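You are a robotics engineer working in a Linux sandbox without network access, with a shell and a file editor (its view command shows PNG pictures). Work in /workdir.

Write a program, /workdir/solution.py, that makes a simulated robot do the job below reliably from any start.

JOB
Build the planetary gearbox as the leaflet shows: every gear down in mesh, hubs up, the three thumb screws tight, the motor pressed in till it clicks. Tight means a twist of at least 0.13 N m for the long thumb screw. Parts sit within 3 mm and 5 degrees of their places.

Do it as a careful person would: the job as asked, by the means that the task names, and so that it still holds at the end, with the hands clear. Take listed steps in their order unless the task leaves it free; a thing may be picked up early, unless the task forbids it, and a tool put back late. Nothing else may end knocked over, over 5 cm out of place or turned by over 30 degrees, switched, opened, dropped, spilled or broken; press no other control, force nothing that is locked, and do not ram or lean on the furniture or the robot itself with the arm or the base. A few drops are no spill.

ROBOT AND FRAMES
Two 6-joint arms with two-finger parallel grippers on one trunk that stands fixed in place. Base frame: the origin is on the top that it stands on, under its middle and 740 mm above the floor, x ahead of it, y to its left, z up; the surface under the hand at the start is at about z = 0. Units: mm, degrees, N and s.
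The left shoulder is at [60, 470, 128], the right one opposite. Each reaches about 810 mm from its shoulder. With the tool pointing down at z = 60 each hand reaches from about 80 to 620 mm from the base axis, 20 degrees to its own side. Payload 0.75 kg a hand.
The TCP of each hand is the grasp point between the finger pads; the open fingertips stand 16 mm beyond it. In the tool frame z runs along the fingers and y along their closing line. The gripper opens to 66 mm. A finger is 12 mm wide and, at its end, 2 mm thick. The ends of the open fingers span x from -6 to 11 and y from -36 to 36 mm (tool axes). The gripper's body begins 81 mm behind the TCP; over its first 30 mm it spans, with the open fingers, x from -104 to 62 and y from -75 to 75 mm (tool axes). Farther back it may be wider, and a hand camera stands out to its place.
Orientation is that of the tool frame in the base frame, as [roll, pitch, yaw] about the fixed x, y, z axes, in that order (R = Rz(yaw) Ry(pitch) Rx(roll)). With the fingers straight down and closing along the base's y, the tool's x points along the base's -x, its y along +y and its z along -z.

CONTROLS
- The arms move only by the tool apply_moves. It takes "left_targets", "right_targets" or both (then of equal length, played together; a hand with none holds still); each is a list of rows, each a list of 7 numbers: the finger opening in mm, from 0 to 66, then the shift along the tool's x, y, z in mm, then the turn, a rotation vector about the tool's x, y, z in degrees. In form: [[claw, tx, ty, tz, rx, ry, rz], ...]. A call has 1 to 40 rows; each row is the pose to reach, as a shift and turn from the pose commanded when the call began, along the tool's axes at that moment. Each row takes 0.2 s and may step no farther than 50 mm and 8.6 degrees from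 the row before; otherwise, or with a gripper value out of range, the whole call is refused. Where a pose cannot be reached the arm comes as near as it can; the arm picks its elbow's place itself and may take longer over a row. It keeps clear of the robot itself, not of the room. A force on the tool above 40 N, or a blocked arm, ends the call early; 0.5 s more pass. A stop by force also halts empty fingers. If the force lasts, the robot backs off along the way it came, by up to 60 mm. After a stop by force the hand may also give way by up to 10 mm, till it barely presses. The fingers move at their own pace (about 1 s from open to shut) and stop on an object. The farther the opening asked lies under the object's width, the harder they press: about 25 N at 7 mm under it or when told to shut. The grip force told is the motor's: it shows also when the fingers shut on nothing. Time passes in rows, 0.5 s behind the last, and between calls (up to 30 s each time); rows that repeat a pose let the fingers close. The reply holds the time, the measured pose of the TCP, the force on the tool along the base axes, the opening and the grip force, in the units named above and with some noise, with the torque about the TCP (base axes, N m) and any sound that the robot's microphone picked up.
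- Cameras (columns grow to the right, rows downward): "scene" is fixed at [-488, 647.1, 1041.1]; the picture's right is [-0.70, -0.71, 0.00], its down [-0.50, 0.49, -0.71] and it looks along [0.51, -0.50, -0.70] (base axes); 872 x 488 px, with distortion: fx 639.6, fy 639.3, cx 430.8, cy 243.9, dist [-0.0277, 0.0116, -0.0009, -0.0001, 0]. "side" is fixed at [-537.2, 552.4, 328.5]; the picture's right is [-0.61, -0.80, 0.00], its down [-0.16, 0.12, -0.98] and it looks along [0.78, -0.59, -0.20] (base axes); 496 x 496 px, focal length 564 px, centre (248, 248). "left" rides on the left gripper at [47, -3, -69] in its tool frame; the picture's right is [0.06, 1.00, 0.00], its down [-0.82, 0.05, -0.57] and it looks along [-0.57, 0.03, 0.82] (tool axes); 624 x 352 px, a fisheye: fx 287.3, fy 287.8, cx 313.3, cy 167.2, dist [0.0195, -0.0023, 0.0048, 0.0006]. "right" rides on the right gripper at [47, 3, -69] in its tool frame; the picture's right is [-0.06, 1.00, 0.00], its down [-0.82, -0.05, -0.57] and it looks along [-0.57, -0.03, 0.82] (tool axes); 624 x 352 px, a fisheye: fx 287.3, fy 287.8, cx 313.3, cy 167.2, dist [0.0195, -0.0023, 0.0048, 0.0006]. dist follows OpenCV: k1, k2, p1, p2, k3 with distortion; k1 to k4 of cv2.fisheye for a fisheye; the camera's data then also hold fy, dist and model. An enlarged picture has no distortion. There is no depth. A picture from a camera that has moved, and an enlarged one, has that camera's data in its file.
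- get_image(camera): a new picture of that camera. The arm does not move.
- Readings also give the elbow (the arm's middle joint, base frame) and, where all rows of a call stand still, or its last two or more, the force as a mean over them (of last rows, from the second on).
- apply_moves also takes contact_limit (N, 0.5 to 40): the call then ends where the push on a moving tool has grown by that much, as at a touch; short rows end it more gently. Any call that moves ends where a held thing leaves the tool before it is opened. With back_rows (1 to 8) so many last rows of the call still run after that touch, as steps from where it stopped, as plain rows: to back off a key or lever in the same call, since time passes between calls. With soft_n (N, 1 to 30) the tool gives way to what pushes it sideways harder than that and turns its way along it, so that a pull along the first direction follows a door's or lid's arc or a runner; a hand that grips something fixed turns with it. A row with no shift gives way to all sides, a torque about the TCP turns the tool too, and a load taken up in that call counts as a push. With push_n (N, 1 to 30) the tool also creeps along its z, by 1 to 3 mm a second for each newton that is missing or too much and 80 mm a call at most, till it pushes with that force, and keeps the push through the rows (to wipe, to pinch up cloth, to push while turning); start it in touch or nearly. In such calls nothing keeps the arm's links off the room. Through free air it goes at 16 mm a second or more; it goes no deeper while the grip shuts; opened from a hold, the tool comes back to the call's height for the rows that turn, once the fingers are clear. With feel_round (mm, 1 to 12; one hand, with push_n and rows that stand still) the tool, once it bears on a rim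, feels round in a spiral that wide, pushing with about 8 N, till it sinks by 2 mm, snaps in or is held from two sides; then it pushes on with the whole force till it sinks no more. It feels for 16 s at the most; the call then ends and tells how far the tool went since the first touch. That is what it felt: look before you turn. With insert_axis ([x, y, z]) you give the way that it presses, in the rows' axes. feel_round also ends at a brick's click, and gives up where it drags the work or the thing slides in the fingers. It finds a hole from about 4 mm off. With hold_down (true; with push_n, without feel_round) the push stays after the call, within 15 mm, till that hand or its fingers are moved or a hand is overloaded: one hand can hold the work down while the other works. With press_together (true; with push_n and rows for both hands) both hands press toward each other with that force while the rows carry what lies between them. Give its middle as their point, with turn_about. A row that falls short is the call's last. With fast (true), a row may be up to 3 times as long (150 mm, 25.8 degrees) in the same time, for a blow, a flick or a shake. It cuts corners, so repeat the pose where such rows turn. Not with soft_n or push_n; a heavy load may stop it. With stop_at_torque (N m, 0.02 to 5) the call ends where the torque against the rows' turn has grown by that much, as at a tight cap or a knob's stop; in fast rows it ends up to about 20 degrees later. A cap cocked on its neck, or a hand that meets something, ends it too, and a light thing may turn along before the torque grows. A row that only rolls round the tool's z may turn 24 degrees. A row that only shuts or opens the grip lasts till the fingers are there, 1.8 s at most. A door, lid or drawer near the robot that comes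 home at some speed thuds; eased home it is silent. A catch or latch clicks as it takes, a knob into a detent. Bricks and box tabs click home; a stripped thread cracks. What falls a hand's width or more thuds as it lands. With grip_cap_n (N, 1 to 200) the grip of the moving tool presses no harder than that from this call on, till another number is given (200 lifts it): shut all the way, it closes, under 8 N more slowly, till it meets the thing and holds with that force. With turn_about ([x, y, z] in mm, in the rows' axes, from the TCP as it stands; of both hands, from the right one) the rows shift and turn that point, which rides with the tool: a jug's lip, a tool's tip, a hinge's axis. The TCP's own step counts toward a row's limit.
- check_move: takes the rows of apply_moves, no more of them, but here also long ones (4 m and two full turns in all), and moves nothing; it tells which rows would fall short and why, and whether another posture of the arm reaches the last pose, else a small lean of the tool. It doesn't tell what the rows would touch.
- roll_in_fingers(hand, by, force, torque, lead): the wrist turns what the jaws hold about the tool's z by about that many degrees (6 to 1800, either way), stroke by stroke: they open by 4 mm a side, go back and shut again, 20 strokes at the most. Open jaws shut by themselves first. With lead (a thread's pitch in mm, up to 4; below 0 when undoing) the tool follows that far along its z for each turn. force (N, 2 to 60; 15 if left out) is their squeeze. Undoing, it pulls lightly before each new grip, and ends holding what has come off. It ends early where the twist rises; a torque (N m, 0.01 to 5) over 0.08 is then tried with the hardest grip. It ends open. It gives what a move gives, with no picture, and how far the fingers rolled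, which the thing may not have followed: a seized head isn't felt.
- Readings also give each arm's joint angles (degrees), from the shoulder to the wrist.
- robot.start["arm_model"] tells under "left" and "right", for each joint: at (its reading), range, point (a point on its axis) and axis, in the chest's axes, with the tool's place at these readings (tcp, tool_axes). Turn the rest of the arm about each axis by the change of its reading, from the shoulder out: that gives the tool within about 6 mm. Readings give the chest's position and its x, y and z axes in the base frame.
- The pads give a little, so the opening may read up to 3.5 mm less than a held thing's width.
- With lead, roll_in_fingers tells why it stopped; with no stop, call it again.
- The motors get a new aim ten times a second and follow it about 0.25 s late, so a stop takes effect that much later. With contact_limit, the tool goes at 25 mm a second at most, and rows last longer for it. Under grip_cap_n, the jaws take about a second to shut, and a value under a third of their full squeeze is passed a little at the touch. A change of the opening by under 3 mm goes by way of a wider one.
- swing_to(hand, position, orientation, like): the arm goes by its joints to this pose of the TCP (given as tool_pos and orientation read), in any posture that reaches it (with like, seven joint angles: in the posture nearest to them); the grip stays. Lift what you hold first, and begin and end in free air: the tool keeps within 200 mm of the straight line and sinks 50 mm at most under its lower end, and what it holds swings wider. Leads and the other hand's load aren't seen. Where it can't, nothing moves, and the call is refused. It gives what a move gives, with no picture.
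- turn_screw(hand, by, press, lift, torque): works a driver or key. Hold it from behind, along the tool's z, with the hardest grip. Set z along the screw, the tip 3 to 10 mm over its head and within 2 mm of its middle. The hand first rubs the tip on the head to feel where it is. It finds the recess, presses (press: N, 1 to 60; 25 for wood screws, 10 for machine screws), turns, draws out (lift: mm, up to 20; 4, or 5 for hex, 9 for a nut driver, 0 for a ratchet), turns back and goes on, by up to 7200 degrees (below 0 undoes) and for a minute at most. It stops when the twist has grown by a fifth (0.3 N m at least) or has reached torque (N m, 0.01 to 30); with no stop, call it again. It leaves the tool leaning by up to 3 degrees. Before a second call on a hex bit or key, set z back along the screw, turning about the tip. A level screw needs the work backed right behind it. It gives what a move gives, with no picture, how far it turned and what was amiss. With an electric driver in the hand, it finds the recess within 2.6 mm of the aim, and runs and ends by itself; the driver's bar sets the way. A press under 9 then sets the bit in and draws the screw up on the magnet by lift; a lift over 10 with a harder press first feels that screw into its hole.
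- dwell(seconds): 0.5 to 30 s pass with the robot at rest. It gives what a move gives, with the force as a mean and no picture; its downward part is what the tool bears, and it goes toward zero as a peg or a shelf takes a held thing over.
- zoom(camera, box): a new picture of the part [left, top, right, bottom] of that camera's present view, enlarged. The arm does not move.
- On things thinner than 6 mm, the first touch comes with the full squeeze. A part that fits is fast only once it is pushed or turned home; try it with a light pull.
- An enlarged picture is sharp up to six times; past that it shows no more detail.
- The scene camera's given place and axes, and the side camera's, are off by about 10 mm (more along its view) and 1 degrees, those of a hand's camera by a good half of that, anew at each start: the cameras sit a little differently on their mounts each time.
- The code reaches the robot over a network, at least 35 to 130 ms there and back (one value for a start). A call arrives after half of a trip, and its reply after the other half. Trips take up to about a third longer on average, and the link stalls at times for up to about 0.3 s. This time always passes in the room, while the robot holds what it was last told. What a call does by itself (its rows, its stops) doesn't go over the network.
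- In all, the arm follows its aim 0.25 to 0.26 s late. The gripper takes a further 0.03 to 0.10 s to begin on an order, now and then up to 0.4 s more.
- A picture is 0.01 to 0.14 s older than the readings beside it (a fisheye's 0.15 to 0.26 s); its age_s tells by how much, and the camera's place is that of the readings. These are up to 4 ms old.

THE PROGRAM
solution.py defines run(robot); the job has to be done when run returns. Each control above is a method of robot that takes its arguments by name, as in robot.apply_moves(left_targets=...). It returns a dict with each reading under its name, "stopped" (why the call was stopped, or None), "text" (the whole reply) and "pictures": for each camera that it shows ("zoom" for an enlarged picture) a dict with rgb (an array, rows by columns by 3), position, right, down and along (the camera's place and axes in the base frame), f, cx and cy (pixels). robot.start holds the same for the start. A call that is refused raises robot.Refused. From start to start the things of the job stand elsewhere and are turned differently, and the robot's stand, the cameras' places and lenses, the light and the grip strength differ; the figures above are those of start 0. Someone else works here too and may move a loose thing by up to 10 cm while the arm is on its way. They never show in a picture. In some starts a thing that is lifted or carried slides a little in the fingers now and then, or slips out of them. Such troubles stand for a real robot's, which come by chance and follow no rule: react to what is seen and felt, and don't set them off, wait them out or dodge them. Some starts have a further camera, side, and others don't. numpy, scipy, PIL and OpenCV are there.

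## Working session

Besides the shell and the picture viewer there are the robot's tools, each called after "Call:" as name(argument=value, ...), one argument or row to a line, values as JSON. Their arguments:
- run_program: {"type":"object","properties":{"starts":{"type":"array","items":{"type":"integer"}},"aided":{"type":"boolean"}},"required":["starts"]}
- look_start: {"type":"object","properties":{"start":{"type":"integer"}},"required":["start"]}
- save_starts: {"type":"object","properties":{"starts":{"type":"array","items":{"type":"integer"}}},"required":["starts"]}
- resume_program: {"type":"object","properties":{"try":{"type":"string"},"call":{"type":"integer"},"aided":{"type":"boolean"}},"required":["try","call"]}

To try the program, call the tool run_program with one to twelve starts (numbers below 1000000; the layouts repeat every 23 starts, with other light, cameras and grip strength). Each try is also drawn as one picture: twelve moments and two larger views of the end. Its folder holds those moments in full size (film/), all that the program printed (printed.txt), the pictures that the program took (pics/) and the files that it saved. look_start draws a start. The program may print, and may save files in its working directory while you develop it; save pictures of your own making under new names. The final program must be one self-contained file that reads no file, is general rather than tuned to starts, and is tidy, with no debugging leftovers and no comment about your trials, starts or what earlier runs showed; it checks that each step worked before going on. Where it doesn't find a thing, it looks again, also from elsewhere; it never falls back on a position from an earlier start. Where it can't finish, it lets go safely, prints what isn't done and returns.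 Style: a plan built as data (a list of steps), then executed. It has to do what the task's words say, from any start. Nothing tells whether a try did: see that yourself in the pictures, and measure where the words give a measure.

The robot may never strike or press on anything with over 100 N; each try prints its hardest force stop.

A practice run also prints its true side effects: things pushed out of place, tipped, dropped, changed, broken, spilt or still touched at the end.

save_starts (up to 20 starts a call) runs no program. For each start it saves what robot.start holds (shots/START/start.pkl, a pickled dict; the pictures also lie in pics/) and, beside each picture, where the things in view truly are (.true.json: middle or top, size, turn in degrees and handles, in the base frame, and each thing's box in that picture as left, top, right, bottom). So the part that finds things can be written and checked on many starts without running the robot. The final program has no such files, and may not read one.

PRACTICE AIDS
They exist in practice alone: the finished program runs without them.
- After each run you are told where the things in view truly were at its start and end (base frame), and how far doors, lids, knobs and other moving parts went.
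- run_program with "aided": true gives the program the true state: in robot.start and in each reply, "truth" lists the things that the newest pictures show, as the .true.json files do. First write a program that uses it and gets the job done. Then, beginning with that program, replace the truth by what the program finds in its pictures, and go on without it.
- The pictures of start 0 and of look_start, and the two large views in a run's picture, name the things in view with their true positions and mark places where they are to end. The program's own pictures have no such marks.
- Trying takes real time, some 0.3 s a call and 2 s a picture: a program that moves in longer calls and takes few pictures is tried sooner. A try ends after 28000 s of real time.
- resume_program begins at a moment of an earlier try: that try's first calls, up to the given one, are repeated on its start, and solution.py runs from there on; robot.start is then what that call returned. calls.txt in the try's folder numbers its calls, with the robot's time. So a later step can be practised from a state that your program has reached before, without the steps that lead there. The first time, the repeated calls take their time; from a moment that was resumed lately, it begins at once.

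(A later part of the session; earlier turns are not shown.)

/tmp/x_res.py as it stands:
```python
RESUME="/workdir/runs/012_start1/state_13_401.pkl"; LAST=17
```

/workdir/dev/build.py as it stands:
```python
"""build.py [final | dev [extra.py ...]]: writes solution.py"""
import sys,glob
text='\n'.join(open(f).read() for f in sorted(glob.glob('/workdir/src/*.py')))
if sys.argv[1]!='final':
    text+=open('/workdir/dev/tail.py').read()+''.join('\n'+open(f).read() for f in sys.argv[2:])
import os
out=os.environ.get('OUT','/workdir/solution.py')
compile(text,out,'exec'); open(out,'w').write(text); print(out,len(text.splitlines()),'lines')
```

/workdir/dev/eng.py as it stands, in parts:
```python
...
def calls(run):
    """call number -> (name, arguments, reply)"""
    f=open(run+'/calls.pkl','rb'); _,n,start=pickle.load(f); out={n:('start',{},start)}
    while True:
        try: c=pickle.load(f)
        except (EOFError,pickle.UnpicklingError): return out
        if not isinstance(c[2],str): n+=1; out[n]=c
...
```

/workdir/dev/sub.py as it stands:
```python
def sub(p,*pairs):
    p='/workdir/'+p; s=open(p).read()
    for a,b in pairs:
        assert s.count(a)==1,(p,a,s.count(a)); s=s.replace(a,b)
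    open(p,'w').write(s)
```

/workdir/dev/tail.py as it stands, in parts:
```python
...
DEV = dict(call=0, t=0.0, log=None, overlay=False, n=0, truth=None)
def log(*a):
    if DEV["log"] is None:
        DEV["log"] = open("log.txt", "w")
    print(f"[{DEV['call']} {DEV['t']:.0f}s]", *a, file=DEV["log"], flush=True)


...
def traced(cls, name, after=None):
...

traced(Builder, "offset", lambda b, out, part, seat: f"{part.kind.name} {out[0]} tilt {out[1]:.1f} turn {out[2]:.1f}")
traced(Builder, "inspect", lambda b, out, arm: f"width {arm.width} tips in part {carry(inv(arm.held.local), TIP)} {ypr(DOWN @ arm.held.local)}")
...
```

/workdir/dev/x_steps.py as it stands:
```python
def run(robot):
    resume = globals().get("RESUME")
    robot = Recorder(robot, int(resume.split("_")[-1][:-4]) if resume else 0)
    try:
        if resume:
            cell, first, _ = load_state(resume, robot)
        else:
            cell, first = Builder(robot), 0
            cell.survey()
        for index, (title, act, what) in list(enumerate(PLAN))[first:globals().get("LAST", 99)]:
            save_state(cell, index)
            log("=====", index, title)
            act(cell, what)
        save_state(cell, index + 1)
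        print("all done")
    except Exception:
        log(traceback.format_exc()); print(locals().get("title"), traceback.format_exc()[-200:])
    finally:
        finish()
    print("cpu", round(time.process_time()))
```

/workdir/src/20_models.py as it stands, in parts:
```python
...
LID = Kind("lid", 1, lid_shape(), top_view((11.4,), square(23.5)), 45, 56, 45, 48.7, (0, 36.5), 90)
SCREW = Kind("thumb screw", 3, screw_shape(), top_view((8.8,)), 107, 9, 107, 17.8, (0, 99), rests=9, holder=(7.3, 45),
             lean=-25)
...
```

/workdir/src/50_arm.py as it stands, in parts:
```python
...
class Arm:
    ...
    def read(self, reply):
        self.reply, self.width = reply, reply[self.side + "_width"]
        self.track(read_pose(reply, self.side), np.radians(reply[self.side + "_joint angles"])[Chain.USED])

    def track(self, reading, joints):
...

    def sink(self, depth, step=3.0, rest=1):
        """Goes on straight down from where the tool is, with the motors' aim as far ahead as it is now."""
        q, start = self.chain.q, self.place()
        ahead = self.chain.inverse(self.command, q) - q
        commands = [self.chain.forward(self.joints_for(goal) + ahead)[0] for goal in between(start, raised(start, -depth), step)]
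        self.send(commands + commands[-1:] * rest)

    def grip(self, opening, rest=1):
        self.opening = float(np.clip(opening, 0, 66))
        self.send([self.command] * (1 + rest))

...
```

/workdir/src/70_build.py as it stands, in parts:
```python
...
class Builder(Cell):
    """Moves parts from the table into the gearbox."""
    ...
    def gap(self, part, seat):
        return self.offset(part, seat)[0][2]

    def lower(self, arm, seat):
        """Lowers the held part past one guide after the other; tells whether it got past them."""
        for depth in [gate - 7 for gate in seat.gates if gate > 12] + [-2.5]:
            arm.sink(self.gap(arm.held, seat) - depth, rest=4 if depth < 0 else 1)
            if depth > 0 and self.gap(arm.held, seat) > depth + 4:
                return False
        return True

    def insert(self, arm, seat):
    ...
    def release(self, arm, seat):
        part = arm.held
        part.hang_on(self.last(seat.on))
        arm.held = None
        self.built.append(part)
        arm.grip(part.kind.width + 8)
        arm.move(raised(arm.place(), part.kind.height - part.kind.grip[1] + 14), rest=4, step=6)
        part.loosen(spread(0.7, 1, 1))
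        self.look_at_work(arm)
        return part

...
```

```bash
cd /workdir; grep -v "fit ring\|fit stand" runs/016_start1/log.txt | cut -c1-200 | head -130
```

```text
[401 0s] ===== 13 thumb screw 1 through the lid
[404 712s]   travel right to [ 132.48 -345.44  141.1 ] yaw -15 miss [-0.37  1.17  1.41]
[405 712s]       fit thumb screw: 0.46 n213 paint 1.0 d [ 0.84 -2.33 -3.76] [-0.44  0.23  0.42] chi 4.1 f866 0.1s
[405 712s]   resight [ 134.36 -345.43    9.9 ] yaw 0.7 tilt [ 0.37 -0.  ]
[406 715s]   arrive   miss [-0.72  0.35  1.07] turn [ 0.16  0.22 -0.12] F [0.   1.07 2.09]
[407 715s]       fit thumb screw: 0.40 n221 paint 1.0 d [ 0.41 -0.3  -0.78] [-0.1   0.03  0.02] chi 1.3 f764 0.1s
[407 715s]   resight [ 134.77 -345.58    9.47] yaw 0.7 tilt [0.29 0.  ]
[408 717s]   arrive   miss [-0.6   0.56  1.51] turn [ 0.38  0.24 -0.01] F [0.09 0.45 1.93]
[409 719s]   arrive   miss [-0.01  0.51  0.3 ] turn [0.1  0.22 0.05] F [-0.39  0.3   2.4 ]
[410 720s]   grip (8.8,) width 16.5 force 16.3 tips [ 135.11 -345.01  108.97] F [-0.21 -0.42  2.52]
[412 723s]       fit thumb screw: 0.53 n254 paint 1.0 d [-0.58 -0.24 -0.05] [-0.77  0.33 -0.34] chi 1.5 f805 0.1s
[412 723s]   inspect width 16.5 tips in part [ 0.34 -0.02 99.56] [ -45.13   -1.05 -105.96] yaw 14.8 tilt [ 5.88 24.47]
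[413 730s]   travel right to [209.07  -0.97 225.01] yaw 28 miss [ 0.29 -1.12  5.12]
[414 730s]       fit thumb screw: 0.62 n253 paint 1.0 d [-0.08  0.06  0.06] [ 0.01 -0.02 -0.01] chi 0.3 f803 0.0s
[414 730s]   inspect width 16.5 tips in part [ 0.43 -0.05 99.53] [ -45.18   -1.01 -105.91] yaw 14.8 tilt [ 5.89 24.45]
[415 730s]       fit lid: 0.66 n687 paint 1.0 d [ 0.56 -0.22 -0.2 ] [-0.09 -0.03  0.06] chi 0.7 f379 0.1s
[416 732s]   arrive   miss [ 0.2  -0.03 -3.17] turn [-0.45  0.14 -0.26] F [0.49 0.76 2.02]
[417 734s]   arrive   miss [0.03 0.33 0.86] turn [ 0.3  -0.16 -0.02] F [-0.29  0.38  2.1 ]
[418 736s]   arrive   miss [0.41 0.25 0.95] turn [-0.02 -0.1   0.06] F [-0.03  0.57  1.98]
[419 738s]   arrive   miss [-0.97 -0.47  0.87] turn [0.33 0.18 0.07] F [0.14 0.62 2.29]
[420 740s]   arrive   miss [-0.31 -0.05 -1.66] turn [-0.21  0.04 -0.3 ] F [0.21 0.76 1.79]
[420 740s]   offset thumb screw [-0.37 -0.58 86.94] tilt 0.2 turn 0.0
[421 742s]   sink 8.3 tips [208.86  -0.34 210.17] F [-0.3  0.6  1. ]
[421 742s]   offset thumb screw [-0.34  0.25 79.86] tilt 0.0 turn 0.0
[421 742s]   offset thumb screw [-0.34  0.25 79.86] tilt 0.0 turn 0.0
[422 745s]   sink 32.9 tips [208.18  -1.47 175.59] F [-0.7  0.9  1.3]
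[422 745s]   offset thumb screw [-0.38 -1.19 45.27] tilt 0.3 turn 0.0
[422 745s]   offset thumb screw [-0.38 -1.19 45.27] tilt 0.3 turn 0.0
[423 747s]   sink 23.3 tips [208.45  -0.68 154.64] F [-0.5 -0.6  1.7]
[423 747s]   offset thumb screw [-0.72 -0.16 24.32] tilt 0.1 turn 0.0
[423 747s]   offset thumb screw [-0.72 -0.16 24.32] tilt 0.1 turn 0.0
[424 750s]   sink 26.8 tips [209.43  -1.17 129.97] F [-1.44 -2.28  8.85]
[425 750s]       fit thumb screw: 0.55 n103 paint 1.0 d [-0.87  0.6   0.16] [ 0.31  0.35 -0.01] chi 0.9 f803 0.0s
[425 750s]   inspect width 16.5 tips in part [ 0.61 -0.09 99.46] [ -45.96   -0.67 -105.46] yaw 14.8 tilt [ 6.17 24.8 ]
[426 750s]       fit lid: 0.61 n707 paint 1.0 d [ 0.14 -0.09 -0.07] [-0.    0.01 -0.11] chi 0.5 f375 0.1s
[426 750s]   offset thumb screw [ 0.47 -0.17 -0.51] tilt 0.2 turn 0.0
[427 753s]   grip (25.8,) width 25.5 force 0.1 tips [209.44  -0.96 130.05] F [ 0.08 -1.93 -0.6 ]
[429 755s]       fit lid: 0.61 n727 paint 1.0 d [-0.1  -0.08  0.15] [-0.07  0.03 -0.01] chi 0.5 f375 0.1s
[430 755s]       fit thumb screw: 0.40 n174 paint 1.0 d [ 0.09 -1.31 -0.01] [-0.77 -0.14 -0.39] chi 1.6 f803 0.2s
[430 755s]   offset thumb screw [ 1.42 -0.8  -0.54] tilt 0.6 turn 0.0
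[430 755s] ===== 14 thumb screw 2 through the lid
[433 762s]   travel right to [ 195.17 -345.2   140.18] yaw -15 miss [-0.48  1.32  1.41]
[434 762s]       fit thumb screw: 0.50 n215 paint 1.0 d [ 0.7  -0.71 -2.49] [-0.02  0.24  0.08] chi 2.8 f862 0.1s
[434 762s]   resight [ 195.99 -345.37    9.58] yaw 0.5 tilt [0.15 0.28]
[435 764s]   arrive   miss [0.12 0.74 1.05] turn [ 0.43 -0.07  0.19] F [-0.06 -0.08  2.33]
[436 764s]       fit thumb screw: 0.45 n220 paint 1.0 d [ 0.37 -0.36 -0.11] [-0.09 -0.14  0.11] chi 0.6 f757 0.1s
[436 764s]   resight [ 196.26 -345.64    9.5 ] yaw 0.6 tilt [0.08 0.15]
[437 766s]   arrive   miss [ 0.38  0.11 -0.19] turn [-0.08  0.06  0.16] F [-0.17 -0.14  2.24]
[438 768s]   grip (8.8,) width 16.5 force 16.7 tips [ 196.65 -345.31  108.61] F [-0.47  0.18  3.03]
[440 771s]       fit thumb screw: 0.57 n252 paint 1.0 d [-0.05 -0.02 -0.11] [-0.27  0.04 -0.11] chi 0.6 f803 0.1s
[440 771s]   inspect width 16.5 tips in part [ 0.12  0.03 99.2 ] [ -44.68   -0.45 -105.79] yaw 14.7 tilt [ 6.16 24.33]
[441 778s]   travel right to [143.42  50.48 224.66] yaw 54 miss [-0.24 -2.09  5.79]
[442 778s]       fit thumb screw: 0.63 n252 paint 1.0 d [-0.01  0.14  0.08] [ 0.02 -0.13  0.01] chi 0.6 f804 0.0s
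[442 778s]   inspect width 16.5 tips in part [ 0.29 -0.04 99.18] [ -44.66   -0.33 -105.77] yaw 14.7 tilt [ 6.19 24.21]
[443 778s]       fit lid: 0.61 n759 paint 1.0 d [ 0.36  0.1  -0.28] [-0.02 -0.07 -0.11] chi 0.7 f469 0.1s
[444 780s]   arrive   miss [-0.53 -0.79  0.99] turn [-0.01 -0.1   0.09] F [0.76 8.26 2.4 ]
[445 782s]   arrive   miss [-0.41 -0.47  1.5 ] turn [ 0.12 -0.09 -0.17] F [0.7  7.79 1.38]
[445 782s]   offset thumb screw [-0.27 -0.5  90.09] tilt 0.1 turn 0.0
[446 784s]   sink 11.5 tips [143.17  49.84 208.6 ] F [0.4 8.3 1.9]
[446 784s]   offset thumb screw [-0.3  -0.89 78.7 ] tilt 0.1 turn 0.0
[446 784s]   offset thumb screw [-0.3  -0.89 78.7 ] tilt 0.1 turn 0.0
[447 787s]   sink 31.7 tips [142.98  49.72 179.25] F [0.8 6.  2.4]
[447 787s]   offset thumb screw [-0.35 -0.2  49.35] tilt 0.5 turn 0.0
[447 787s]   offset thumb screw [-0.35 -0.2  49.35] tilt 0.5 turn 0.0
[448 790s]   sink 27.3 tips [143.32  49.1  158.2 ] F [0.3 4.2 1.5]
[448 790s]   offset thumb screw [ 0.11  0.51 28.32] tilt 1.2 turn 0.0
[449 792s]   travel right to [143.58  50.58 224.5 ] yaw 54 miss [-0.96 -0.1  -3.96]
[450 792s]       fit thumb screw: 0.62 n252 paint 1.0 d [-0.07  0.08  0.07] [ 0.04  0.   -0.  ] chi 0.2 f804 0.0s
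[450 792s]   inspect width 16.5 tips in part [ 0.33 -0.06 99.14] [ -44.69   -0.24 -105.72] yaw 14.7 tilt [ 6.23 24.2 ]
[451 792s]       fit lid: 0.62 n757 paint 1.0 d [ 0.74 -0.83 -0.34] [-0.07 -0.11  0.36] chi 1.8 f452 0.1s
[452 794s]   arrive   miss [-0.12 -0.29  1.22] turn [0.19 0.01 0.09] F [0.23 4.72 0.02]
[452 794s]   offset thumb screw [-0.24  0.01 89.82] tilt 0.2 turn 0.0
[453 796s]   sink 11.2 tips [143.43  49.76 209.35] F [-0.2  8.4  1.4]
[453 796s]   offset thumb screw [-0.17 -0.21 79.4 ] tilt 0.2 turn 0.0
[453 796s]   offset thumb screw [-0.17 -0.21 79.4 ] tilt 0.2 turn 0.0
[454 799s]   sink 32.4 tips [142.8   49.26 179.14] F [0.1 6.1 0.7]
[454 799s]   offset thumb screw [-0.7  -0.62 49.19] tilt 0.3 turn 0.0
[454 799s]   offset thumb screw [-0.7  -0.62 49.19] tilt 0.3 turn 0.0
[455 802s]   sink 27.2 tips [142.95  48.98 158.28] F [0.  3.2 1.4]
[455 802s]   offset thumb screw [-0.2   0.19 28.34] tilt 0.9 turn 0.0
[456 804s]   travel right to [143.53  50.25 224.55] yaw 54 miss [-2.2  -0.2  -4.55]
[457 804s]       fit thumb screw: 0.62 n253 paint 1.0 d [0.03 0.01 0.03] [-0.01 -0.04  0.05] chi 0.1 f803 0.0s
[457 804s]   inspect width 16.5 tips in part [ 0.35 -0.07 99.13] [ -44.64   -0.24 -105.73] yaw 14.8 tilt [ 6.23 24.16]
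[458 804s]       fit lid: 0.63 n760 paint 1.0 d [ 0.44 -0.29 -0.31] [-0.05 -0.11  0.16] chi 0.9 f458 0.1s
[459 807s]   arrive   miss [ 0.29 -0.43  0.96] turn [-0.04  0.04  0.09] F [0.88 7.52 1.87]
[460 808s]   arrive   miss [-0.09 -0.62  0.25] turn [ 0.08  0.06 -0.17] F [0.58 8.65 2.1 ]
[461 810s]   arrive   miss [-0.24 -0.01 -0.43] turn [0.01 0.11 0.24] F [0.96 8.7  2.2 ]
[461 810s]   offset thumb screw [-0.5   0.03 88.17] tilt 0.1 turn 0.0
[462 812s]   sink 9.6 tips [143.12  50.1  209.03] F [0.9 8.  1. ]
[462 812s]   offset thumb screw [-0.73  0.19 79.07] tilt 0.2 turn 0.0
[462 812s]   offset thumb screw [-0.73  0.19 79.07] tilt 0.2 turn 0.0
[463 815s]   sink 32.1 tips [143.5   50.21 179.42] F [1.  6.4 1. ]
[463 815s]   offset thumb screw [-0.34  0.89 49.47] tilt 0.5 turn 0.0
[463 815s]   offset thumb screw [-0.34  0.89 49.47] tilt 0.5 turn 0.0
[464 818s]   sink 27.5 tips [143.51  49.51 159.44] F [0.4 0.9 1.8]
[464 818s]   offset thumb screw [-0.1   0.91 29.49] tilt 0.9 turn 0.0
[465 820s]   travel right to [143.57  50.14 224.55] yaw 54 miss [-1.03  0.13 -4.73]
[466 820s]       fit thumb screw: 0.66 n253 paint 1.0 d [-0.04  0.05  0.03] [ 0.02 -0.01  0.05] chi 0.2 f804 0.0s
[466 820s]   inspect width 16.5 tips in part [ 0.39 -0.09 99.11] [ -44.65   -0.22 -105.71] yaw 14.8 tilt [ 6.26 24.14]
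[467 820s]       fit lid: 0.63 n760 paint 1.0 d [ 0.43 -0.3  -0.18] [-0.07 -0.12  0.24] chi 1.0 f453 0.1s
[468 823s]   arrive   miss [ 0.28  0.18 -0.49] turn [-0.04 -0.09 -0.05] F [0.74 8.99 2.02]
[469 825s]   arrive   miss [-0.52  0.16  0.11] turn [-0.05 -0.1  -0.04] F [0.66 7.05 0.9 ]
[469 825s]   offset thumb screw [-0.41  0.16 88.71] tilt 0.1 turn 0.0
[470 826s]   sink 10.1 tips [143.1   49.83 209.33] F [0.5 8.8 1.7]
[470 826s]   offset thumb screw [-0.29 -0.66 79.39] tilt 0.3 turn 0.0
[470 826s]   offset thumb screw [-0.29 -0.66 79.39] tilt 0.3 turn 0.0
[471 829s]   sink 32.4 tips [142.97  50.32 178.35] F [-0.1  5.7  1.2]
[471 829s]   offset thumb screw [-0.26  0.64 48.4 ] tilt 0.3 turn 0.0
[471 829s]   offset thumb screw [-0.26  0.64 48.4 ] tilt 0.3 turn 0.0
[472 832s]   sink 26.4 tips [143.37  49.24 157.46] F [0.3 3.4 1.4]
[472 832s]   offset thumb screw [ 0.27  0.4  27.52] tilt 0.7 turn 0.0
[472 832s] Traceback (most recent call last):
  File "solution.py", line 1562, in run
    act(cell, what)
    ~~~^^^^^^^^^^^^
  File "solution.py", line 1342, in fit_part
    self.insert(arm, seat)
    ~~~~~~~~~~~^^^^^^^^^^^
  File "solution.py", line 1327, in insert
    raise Trouble(f"the {seat.kind.name} does not go in")
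<run_path>.Trouble: the thumb screw does not go in
```

View /workdir/runs/016_start1/film.png

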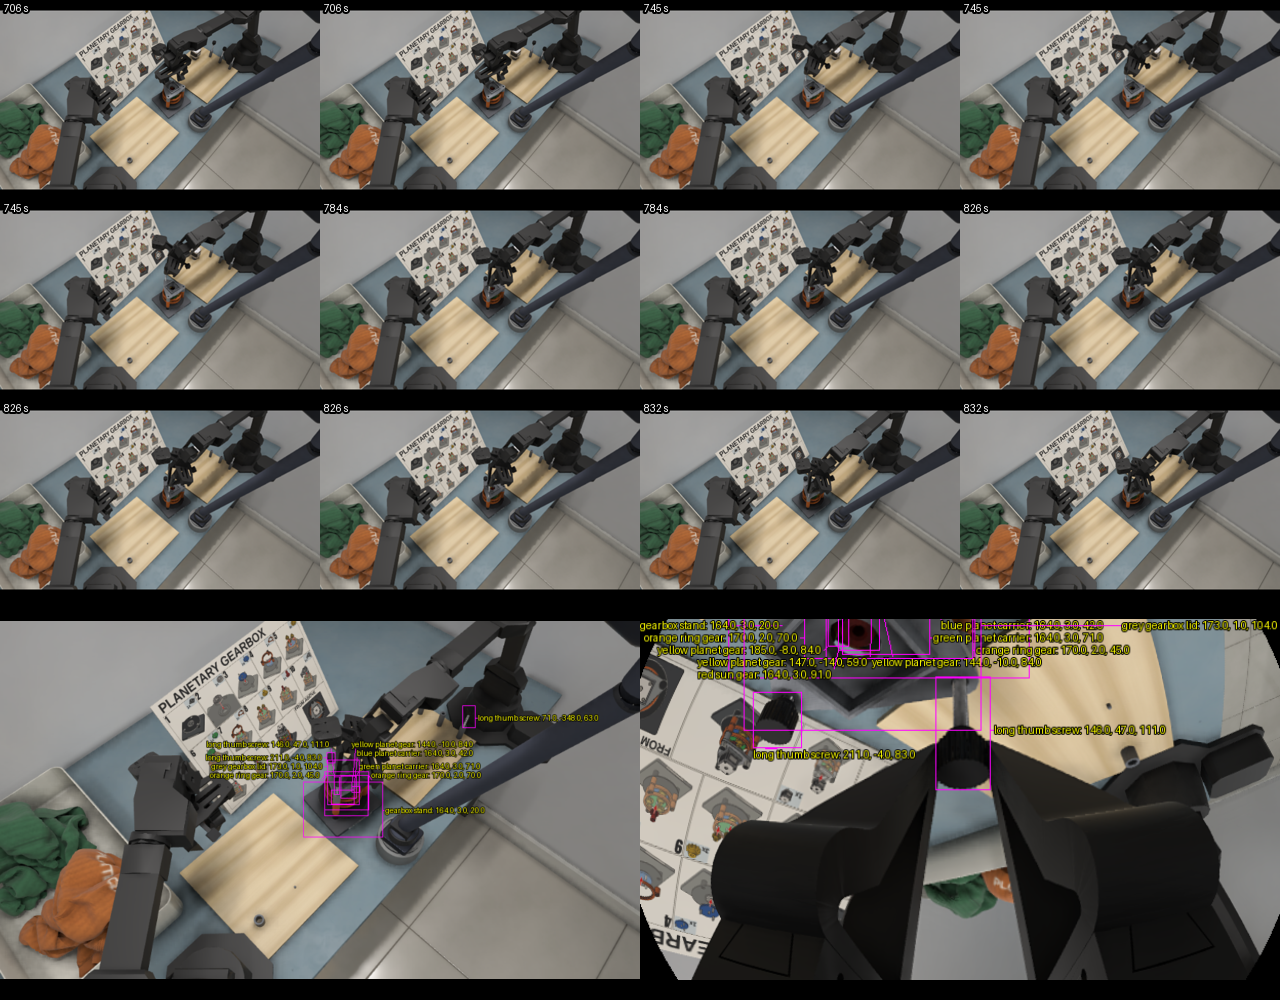

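```bash
cd /workdir; cat dev/eng.py | head -40; cat > /tmp/a1.py <<'EOF'
exec(open('/workdir/dev/eng.py').read())
C=calls('runs/016_start1')
for c in (420,421,422,423,424,445,446,447,448,449):
    name,k,r=C[c] if isinstance(C[c],tuple) else (None,None,C[c])
    print(c,name,len(k.get('right_targets',[])),np.round(k['right_targets'][-1],1),r['right_tool_pos'],r['right_orientation'],r['right_joint angles'],r['right_contact_force'],r['right_torque'],r['t'])
EOF
python3 /tmp/a1.py
```

```text
import pickle,glob,sys,time,json,os,types
for f in sorted(glob.glob('/workdir/src/[0-5]*.py')): exec(open(f).read())
np.set_printoptions(precision=2,suppress=True,linewidth=200)
campose=camera_pose
KINDS={k.name:k for k in (STAND,*LOOSE)}
def overlay(v,items,sc=1.5,gam=.7):
    im=cv2.resize((255*(v.rgb/v.rgb.max())**gam).astype('uint8')[...,::-1],None,fx=sc,fy=sc,interpolation=cv2.INTER_CUBIC)
    for shape,T,others in items:
        _,P,t=v.samples(shape,T,others)
        if len(P)<2: continue
        px,n,_=v.normals(T,P,t); off,w=v.candidates(px,n,3); g=(w*np.exp(-.5*off**2)).max(1)
        for p,gg in zip((px+.5)*sc-.5,g): cv2.circle(im,(int(p[0]*8),int(p[1]*8)),8,(0,255,0) if gg>.35 else (255,0,255),-1,cv2.LINE_AA,3)
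    return im
def sheet(ims,name,cols=3):
    h=max(i.shape[0] for i in ims); w=max(i.shape[1] for i in ims)
    ims=[cv2.copyMakeBorder(i,0,h-i.shape[0],0,w-i.shape[1],cv2.BORDER_CONSTANT) for i in ims]
    while len(ims)%cols: ims.append(np.zeros_like(ims[0]))
    cv2.imwrite(name,np.vstack([np.hstack(ims[i:i+cols]) for i in range(0,len(ims),cols)]))
def calls(run):
    """call number -> (name, arguments, reply)"""
    f=open(run+'/calls.pkl','rb'); _,n,start=pickle.load(f); out={n:('start',{},start)}
    while True:
        try: c=pickle.load(f)
        except (EOFError,pickle.UnpicklingError): return out
        if not isinstance(c[2],str): n+=1; out[n]=c
def pic(c):
    p=dict(next(iter(c[2]['pictures'].values()))); p['rgb']=cv2.imdecode(p['rgb'],1); return p
420 apply_moves 7 [ 8.8 -0.2  0.   0.4  0.1 -0.  -0. ] [208.1, -2.8, 230.8] [-179.8, 26.3, -153.5] [80.9, 14.7, 0.0, 74.0, -21.8, 76.4, 56.7] [0.4, 1.6, 1.5] [-0.13, 0.07, -0.04] 740.3
421 apply_moves 4 [ 8.8  3.8  0.   7.4 -0.   0.  -0. ] [208.2, -2.4, 223.7] [-180.0, 26.4, -153.5] [80.9, 14.7, 0.0, 75.4, -21.9, 75.0, 57.2] [-0.3, 0.6, 1.0] [-0.13, 0.09, -0.03] 741.7
422 apply_moves 12 [ 8.8 15.   0.  29.3 -0.1  0.  -0.2] [207.4, -3.5, 189.1] [-179.7, 26.5, -152.8] [81.0, 14.8, 0.0, 81.9, -22.9, 68.8, 59.4] [-0.7, 0.9, 1.3] [-0.12, -0.06, -0.07] 744.6
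423 apply_moves 9 [ 8.8 10.5  0.1 20.8 -0.1  0.  -0.1] [207.7, -2.8, 168.1] [-180.0, 26.3, -152.9] [80.8, 15.5, 0.0, 84.9, -23.2, 65.3, 60.9] [-0.5, -0.6, 1.7] [-0.18, 0.06, -0.09] 747.0
424 apply_moves 13 [ 8.8 12.3  0.  23.9 -0.1  0.  -0.1] [208.5, -3.3, 143.4] [-179.9, 26.5, -153.0] [80.8, 16.4, 0.0, 88.4, -24.4, 61.2, 63.0] [-1.1, -2.6, 9.0] [-0.2, 0.1, -0.09] 750.2
445 apply_moves 7 [ 8.8 -0.1  0.   0.5 -0.   0.   0. ] [143.6, 47.1, 232.2] [-179.1, 25.8, -127.5] [86.4, 18.5, 0.0, 68.1, -15.5, 72.8, 35.9] [1.6, 7.1, 0.3] [0.05, 0.09, 0.02] 782.4
446 apply_moves 5 [ 8.8  5.1  0.1 10.3 -0.   0.  -0.1] [143.6, 46.8, 220.8] [-179.1, 25.7, -127.5] [86.4, 18.4, 0.0, 70.3, -15.6, 70.8, 36.5] [0.4, 8.3, 1.9] [-0.14, 0.07, -0.02] 783.9
447 apply_moves 12 [ 8.8 14.2  0.4 28.4 -0.1  0.  -0.2] [143.3, 46.4, 191.4] [-179.3, 26.1, -127.2] [86.4, 18.1, 0.0, 76.4, -16.2, 64.5, 37.9] [0.8, 6.0, 2.4] [-0.18, 0.04, -0.06] 786.9
448 apply_moves 11 [ 8.8 12.3  0.3 24.5 -0.1  0.  -0.1] [143.5, 45.5, 170.3] [-179.7, 26.7, -127.3] [86.3, 18.0, 0.0, 80.8, -17.0, 59.8, 39.5] [0.3, 4.2, 1.5] [-0.17, 0.06, -0.04] 789.7
449 apply_moves 8 [  8.8 -30.    2.3 -54.4   0.7   1.6  -0. ] [143.0, 47.5, 232.7] [-179.1, 25.6, -127.4] [86.4, 18.7, 0.0, 67.5, -15.3, 73.3, 35.8] [-0.2, -6.5, -2.2] [0.13, -0.04, 0.02] 791.9
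```

```bash
cd /workdir; cat > /tmp/e3.py <<'EOF'
import sys; sys.path.insert(0,'/workdir/dev')
from sub import sub
sub('src/50_arm.py',('''        self.reply, self.width = reply, reply[self.side + "_width"]
''','''        self.reply, self.width = reply, reply[self.side + "_width"]
        self.push = reply.get(self.side + "_mean force", reply[self.side + "_contact_force"])[2]
'''),("def sink(self, depth, step=3.0, rest=1):","def sink(self, depth, step=3.0, rest=3):"))
sub('src/70_build.py',('''        for depth in [gate - 7 for gate in seat.gates if gate > 12] + [-2.5]:
            arm.sink(self.gap(arm.held, seat) - depth, rest=4 if depth < 0 else 1)
            if depth''','''        free = arm.push
        for depth in [gate - 7 for gate in seat.gates if gate > 12] + [-2.5]:
            for _ in range(4):
                arm.sink(self.gap(arm.held, seat) - depth)
                if self.gap(arm.held, seat) < depth + 1.5 or arm.push > free + 3.5:
                    break
            if depth'''))
sub('dev/tail.py',('''traced(Builder, "offset", lambda b, out, part, seat: f"{part.kind.name} {out[0]} tilt {out[1]:.1f} turn {out[2]:.1f}")''',
'''_offset = Builder.offset
def offset(self, part, seat):
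    out = _offset(self, part, seat)
    text = f"{part.kind.name} {out[0]} tilt {out[1]:.1f} turn {out[2]:.1f}"
    if DEV.get("offset") != text:
        log("  offset", text)
    DEV["offset"] = text
    return out
Builder.offset = offset'''))
EOF
python3 /tmp/e3.py; python3 dev/build.py dev dev/x_steps.py /tmp/x_res.py
```

```text
/workdir/solution.py 1584 lines
```

Call:
resume_program(
  try="012_start1",
  call=401,
)

```text
start 1: the program ran to its end; ended at 749 s after 23 calls; force stops 0; side effects: gearbox screw is still touched; picture: runs/017_start1/film.png
truly, at the start (base frame, mm): gearbox stand middle [164.0, 3.0, 20.0], turned -99.0 degrees; wide ball bearing middle [75.0, 140.0, 13.0], turned -90.0 degrees; blue planet carrier middle [95.0, 330.0, 33.0], turned -90.0 degrees; green planet carrier middle [95.0, 230.0, 29.0], turned -90.0 degrees; orange ring gear middle [230.0, 308.0, 23.0], turned -90.0 degrees; yellow planet gear middle [123.0, -132.0, 18.0], turned -90.0 degrees; yellow planet gear middle [123.0, -192.0, 18.0], turned -83.0 degrees; yellow planet gear middle [123.0, -252.0, 18.0], turned -76.0 degrees; orange ring gear middle [230.0, 172.0, 23.0], turned -90.0 degrees; yellow planet gear middle [63.0, -132.0, 18.0], turned -90.0 degrees; yellow planet gear middle [63.0, -192.0, 18.0], turned -83.0 degrees; yellow planet gear middle [63.0, -252.0, 18.0], turned -76.0 degrees; red sun gear middle [137.0, 140.0, 24.0], turned -90.0 degrees; grey gearbox lid middle [237.0, -168.0, 32.0], turned -90.0 degrees; long thumb screw middle [195.0, -348.0, 63.0], turned -90.0 degrees; long thumb screw middle [133.0, -348.0, 63.0], turned -90.0 degrees
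truly, at the end (base frame, mm): gearbox stand middle [164.0, 3.0, 20.0], turned -99.0 degrees; blue planet carrier middle [164.0, 3.0, 42.0], turned -44.0 degrees; green planet carrier middle [164.0, 3.0, 71.0], turned -57.0 degrees; orange ring gear middle [170.0, 2.0, 70.0], turned -99.0 degrees; yellow planet gear middle [157.0, 26.0, 59.0], turned -89.0 degrees; yellow planet gear middle [187.0, -2.0, 59.0], turned -90.0 degrees; yellow planet gear middle [144.0, -10.0, 84.0], turned -63.0 degrees; orange ring gear middle [170.0, 2.0, 45.0], turned -99.0 degrees; yellow planet gear middle [148.0, -14.0, 59.0], turned -91.0 degrees; yellow planet gear middle [163.0, 27.0, 84.0], turned -91.0 degrees; yellow planet gear middle [185.0, -8.0, 84.0], turned -63.0 degrees; red sun gear middle [164.0, 3.0, 91.0], turned -83.0 degrees; grey gearbox lid middle [173.0, 2.0, 104.0], turned -99.0 degrees; long thumb screw middle [195.0, -348.0, 63.0], turned -90.0 degrees; long thumb screw middle [211.0, -4.0, 83.0], turned -61.0 degrees; long thumb screw middle [71.0, -348.0, 63.0], turned -90.0 degrees
thumb screw 1 through the lid l
    out = plain(self, *a, **k)
  File "solution.py", line 1265, in inspect
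    raise Trouble(f"the {part.kind.name} is not in the fingers")
<run_path>.Trouble: the thumb screw is not in the fingers

cpu 2
```

```bash
cd /workdir; grep -v "fit ring\|fit stand" runs/017_start1/log.txt | cut -c1-200 | head -60; cat dev/show.py
```

```text
[401 0s] ===== 13 thumb screw 1 through the lid
[404 712s]   travel right to [ 132.48 -345.44  141.1 ] yaw -15 miss [-0.45  0.99  1.7 ]
[405 712s]       fit thumb screw: 0.45 n213 paint 1.0 d [ 0.97 -2.23 -3.78] [-0.42  0.21  0.43] chi 4.1 f869 0.1s
[405 712s]   resight [ 134.45 -345.34    9.9 ] yaw 0.7 tilt [ 0.39 -0.02]
[406 715s]   arrive   miss [-0.31 -0.28  1.36] turn [ 0.33  0.18 -0.15] F [0.02 0.28 2.34]
[407 715s]       fit thumb screw: 0.41 n221 paint 1.0 d [ 0.47 -0.33 -0.77] [-0.11 -0.05  0.22] chi 1.3 f763 0.1s
[407 715s]   resight [ 134.88 -345.5     9.47] yaw 1.0 tilt [ 0.3  -0.08]
[408 717s]   arrive   miss [-0.94  1.01  0.61] turn [ 0.46  0.22 -0.29] F [0.11 0.37 1.96]
[409 719s]   arrive   miss [-0.25  0.84  0.9 ] turn [ 0.1   0.23 -0.15] F [-0.36 -0.03  2.52]
[410 721s]   arrive   miss [0.1  0.13 0.18] turn [0.04 0.04 0.14] F [0.18 0.52 2.35]
[411 722s]   grip (8.8,) width 16.5 force 16.2 tips [ 134.5  -345.04  108.94] F [0.13 0.16 1.79]
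[413 725s]       fit thumb screw: 0.32 n261 paint 1.0 d [-3.48  0.95 -0.84] [0.3  1.11 1.82] chi 2.7 f808 0.1s
[414 725s]       fit thumb screw: 0.51 n273 paint 1.0 d [-0.38  0.06 -7.7 ] [-0.43  0.35 -0.57] chi 3.0 f808 0.2s
[414 725s]   inspect width 16.3 tips in part [ -0.44   0.11 107.08] [ -47.67   -0.89 -113.08] yaw 14.5 tilt [ 5.82 24.52]
[415 732s]   travel right to [208.46  -1.39 232.53] yaw 29 miss [-0.36 -1.06  2.49]
[416 732s]       fit thumb screw: 0.57 n273 paint 1.0 d [-0.02 -0.02 -0.12] [ 0.02  0.07 -0.06] chi 0.3 f846 0.3s
[416 732s]   inspect width 16.3 tips in part [ -0.52   0.15 107.16] [ -47.75   -0.91 -113.13] yaw 14.4 tilt [ 5.81 24.59]
[417 732s]       fit lid: 0.66 n699 paint 1.0 d [ 0.44 -0.09 -0.38] [-0.08 -0.03  0.05] chi 0.7 f379 0.1s
[418 735s]   arrive   miss [-0.06  0.04  0.5 ] turn [-0.02  0.03  0.02] F [1.06 7.36 1.63]
[418 735s]   offset thumb screw [-0.15 -0.15 89.1 ] tilt 0.0 turn 0.0
[419 737s]   sink 10.5 tips [208.23  -1.5  217.12] F [1.08 7.68 1.8 ]
[419 737s]   offset thumb screw [-0.27 -0.56 79.2 ] tilt 0.1 turn 0.0
[420 740s]   sink 32.2 tips [208.12  -1.83 187.04] F [0.91 5.66 1.59]
[420 740s]   offset thumb screw [-0.28 -0.26 49.12] tilt 0.3 turn 0.0
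[421 742s]   sink 2.1 tips [208.15  -1.73 185.44] F [1.04 5.28 1.32]
[421 742s]   offset thumb screw [-0.1  -0.05 47.52] tilt 0.3 turn 0.0
[422 745s]   sink 25.5 tips [208.03  -2.38 165.48] F [0.21 2.2  1.82]
[422 745s]   offset thumb screw [ 0.3   0.4  27.58] tilt 0.9 turn 0.0
[423 746s]   sink 5.6 tips [207.98  -2.85 159.79] F [0.26 1.82 2.01]
[423 746s]   offset thumb screw [ 0.39  0.16 21.89] tilt 1.0 turn 0.0
[424 749s]   sink 24.4 tips [207.02  -2.92 139.95] F [-1.11 -2.5   6.49]
[424 749s]   offset thumb screw [-0.79  0.43  2.06] tilt 1.2 turn 0.0
[424 749s]   TROUBLE in inspect : the thumb screw is not in the fingers
[424 749s] Traceback (most recent call last):
  File "solution.py", line 1575, in run
    act(cell, what)
    ~~~^^^^^^^^^^^^
  File "solution.py", line 1347, in fit_part
    self.insert(arm, seat)
    ~~~~~~~~~~~^^^^^^^^^^^
  File "solution.py", line 1328, in insert
    self.inspect(arm)
    ~~~~~~~~~~~~^^^^^
  File "solution.py", line 1504, in call
    out = plain(self, *a, **k)
  File "solution.py", line 1265, in inspect
    raise Trouble(f"the {part.kind.name} is not in the fingers")
<run_path>.Trouble: the thumb screw is not in the fingers

"""show.py RUN call [call ...]: the pictures of these calls with the models as they were believed after the fits."""
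exec(open('/workdir/dev/eng.py').read())
run='runs/'+sys.argv[1]; C=calls(run); V={v['call']:v for v in pickle.load(open(run+'/views.pkl','rb'))}; ims=[]
for n in map(int,sys.argv[2:]):
    v=V[abs(n)]; items=[]
    for f in v['fits'] if n>0 else []:
        others=[(finger_shape(round(v['width'])),*f['others'][0][1:])]+[(KINDS[o[0]].shape,*o[1:]) for o in f['others'][1:] if o[0] in KINDS]
        items.append((KINDS[f['kind']].shape,f['T'],others))
    im=overlay(View(pic(C[abs(n)])),items,sc=float(os.environ.get('SC',1))); cv2.putText(im,str(n),(5,20),0,.6,(0,255,255),2); ims.append(im)
sheet(ims,'view/m1.png',min(3,len(ims)))
```

```bash
cd /workdir; cat > /tmp/e4.py <<'EOF'
import sys; sys.path.insert(0,'/workdir/dev')
from sub import sub
sub('src/20_models.py',("17.8, (0, 99), rests=9","17.8, (0, 93.5), rests=9"))
sub('src/70_build.py',("arm.grip(part.kind.width + 8)","arm.grip(part.kind.width + 6)"))
EOF
python3 /tmp/e4.py; python3 dev/build.py dev dev/x_steps.py /tmp/x_res.py
```

```text
/workdir/solution.py 1584 lines
```

Call:
resume_program(
  try="012_start1",
  call=401,
)

```text
start 1: the program ran to its end; ended at 935 s after 114 calls; force stops 0; side effects: none; picture: runs/018_start1/film.png
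truly, at the start (base frame, mm): gearbox stand middle [164.0, 3.0, 20.0], turned -99.0 degrees; wide ball bearing middle [75.0, 140.0, 13.0], turned -90.0 degrees; blue planet carrier middle [95.0, 330.0, 33.0], turned -90.0 degrees; green planet carrier middle [95.0, 230.0, 29.0], turned -90.0 degrees; orange ring gear middle [230.0, 308.0, 23.0], turned -90.0 degrees; yellow planet gear middle [123.0, -132.0, 18.0], turned -90.0 degrees; yellow planet gear middle [123.0, -192.0, 18.0], turned -83.0 degrees; yellow planet gear middle [123.0, -252.0, 18.0], turned -76.0 degrees; orange ring gear middle [230.0, 172.0, 23.0], turned -90.0 degrees; yellow planet gear middle [63.0, -132.0, 18.0], turned -90.0 degrees; yellow planet gear middle [63.0, -192.0, 18.0], turned -83.0 degrees; yellow planet gear middle [63.0, -252.0, 18.0], turned -76.0 degrees; red sun gear middle [137.0, 140.0, 24.0], turned -90.0 degrees; grey gearbox lid middle [237.0, -168.0, 32.0], turned -90.0 degrees; long thumb screw middle [195.0, -348.0, 63.0], turned -90.0 degrees; long thumb screw middle [133.0, -348.0, 63.0], turned -90.0 degrees
truly, at the end (base frame, mm): gearbox stand middle [164.0, 3.0, 20.0], turned -99.0 degrees; blue planet carrier middle [164.0, 3.0, 42.0], turned -43.0 degrees; green planet carrier middle [164.0, 3.0, 71.0], turned -57.0 degrees; orange ring gear middle [170.0, 2.0, 70.0], turned -99.0 degrees; yellow planet gear middle [157.0, 26.0, 59.0], turned -89.0 degrees; yellow planet gear middle [187.0, -3.0, 59.0], turned -89.0 degrees; yellow planet gear middle [144.0, -10.0, 84.0], turned -64.0 degrees; orange ring gear middle [170.0, 2.0, 45.0], turned -99.0 degrees; yellow planet gear middle [147.0, -15.0, 59.0], turned -91.0 degrees; yellow planet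 gear middle [163.0, 27.0, 84.0], turned -90.0 degrees; yellow planet gear middle [185.0, -8.0, 84.0], turned -62.0 degrees; red sun gear middle [164.0, 3.0, 91.0], turned -83.0 degrees; grey gearbox lid middle [173.0, 2.0, 104.0], turned -99.0 degrees; long thumb screw middle [146.0, 48.0, 83.0], turned -21.0 degrees; long thumb screw middle [211.0, -4.0, 83.0], turned -60.0 degrees; long thumb screw middle [71.0, -348.0, 63.0], turned -90.0 degrees
thumb screw 3 through the lid rough: {fault}")
<run_path>.Trouble: the right arm did not get through: stopped in row 6 (right hand): the arm was blocked (upper arm on something outside); the commanded pose is now the measured one

cpu 12
```

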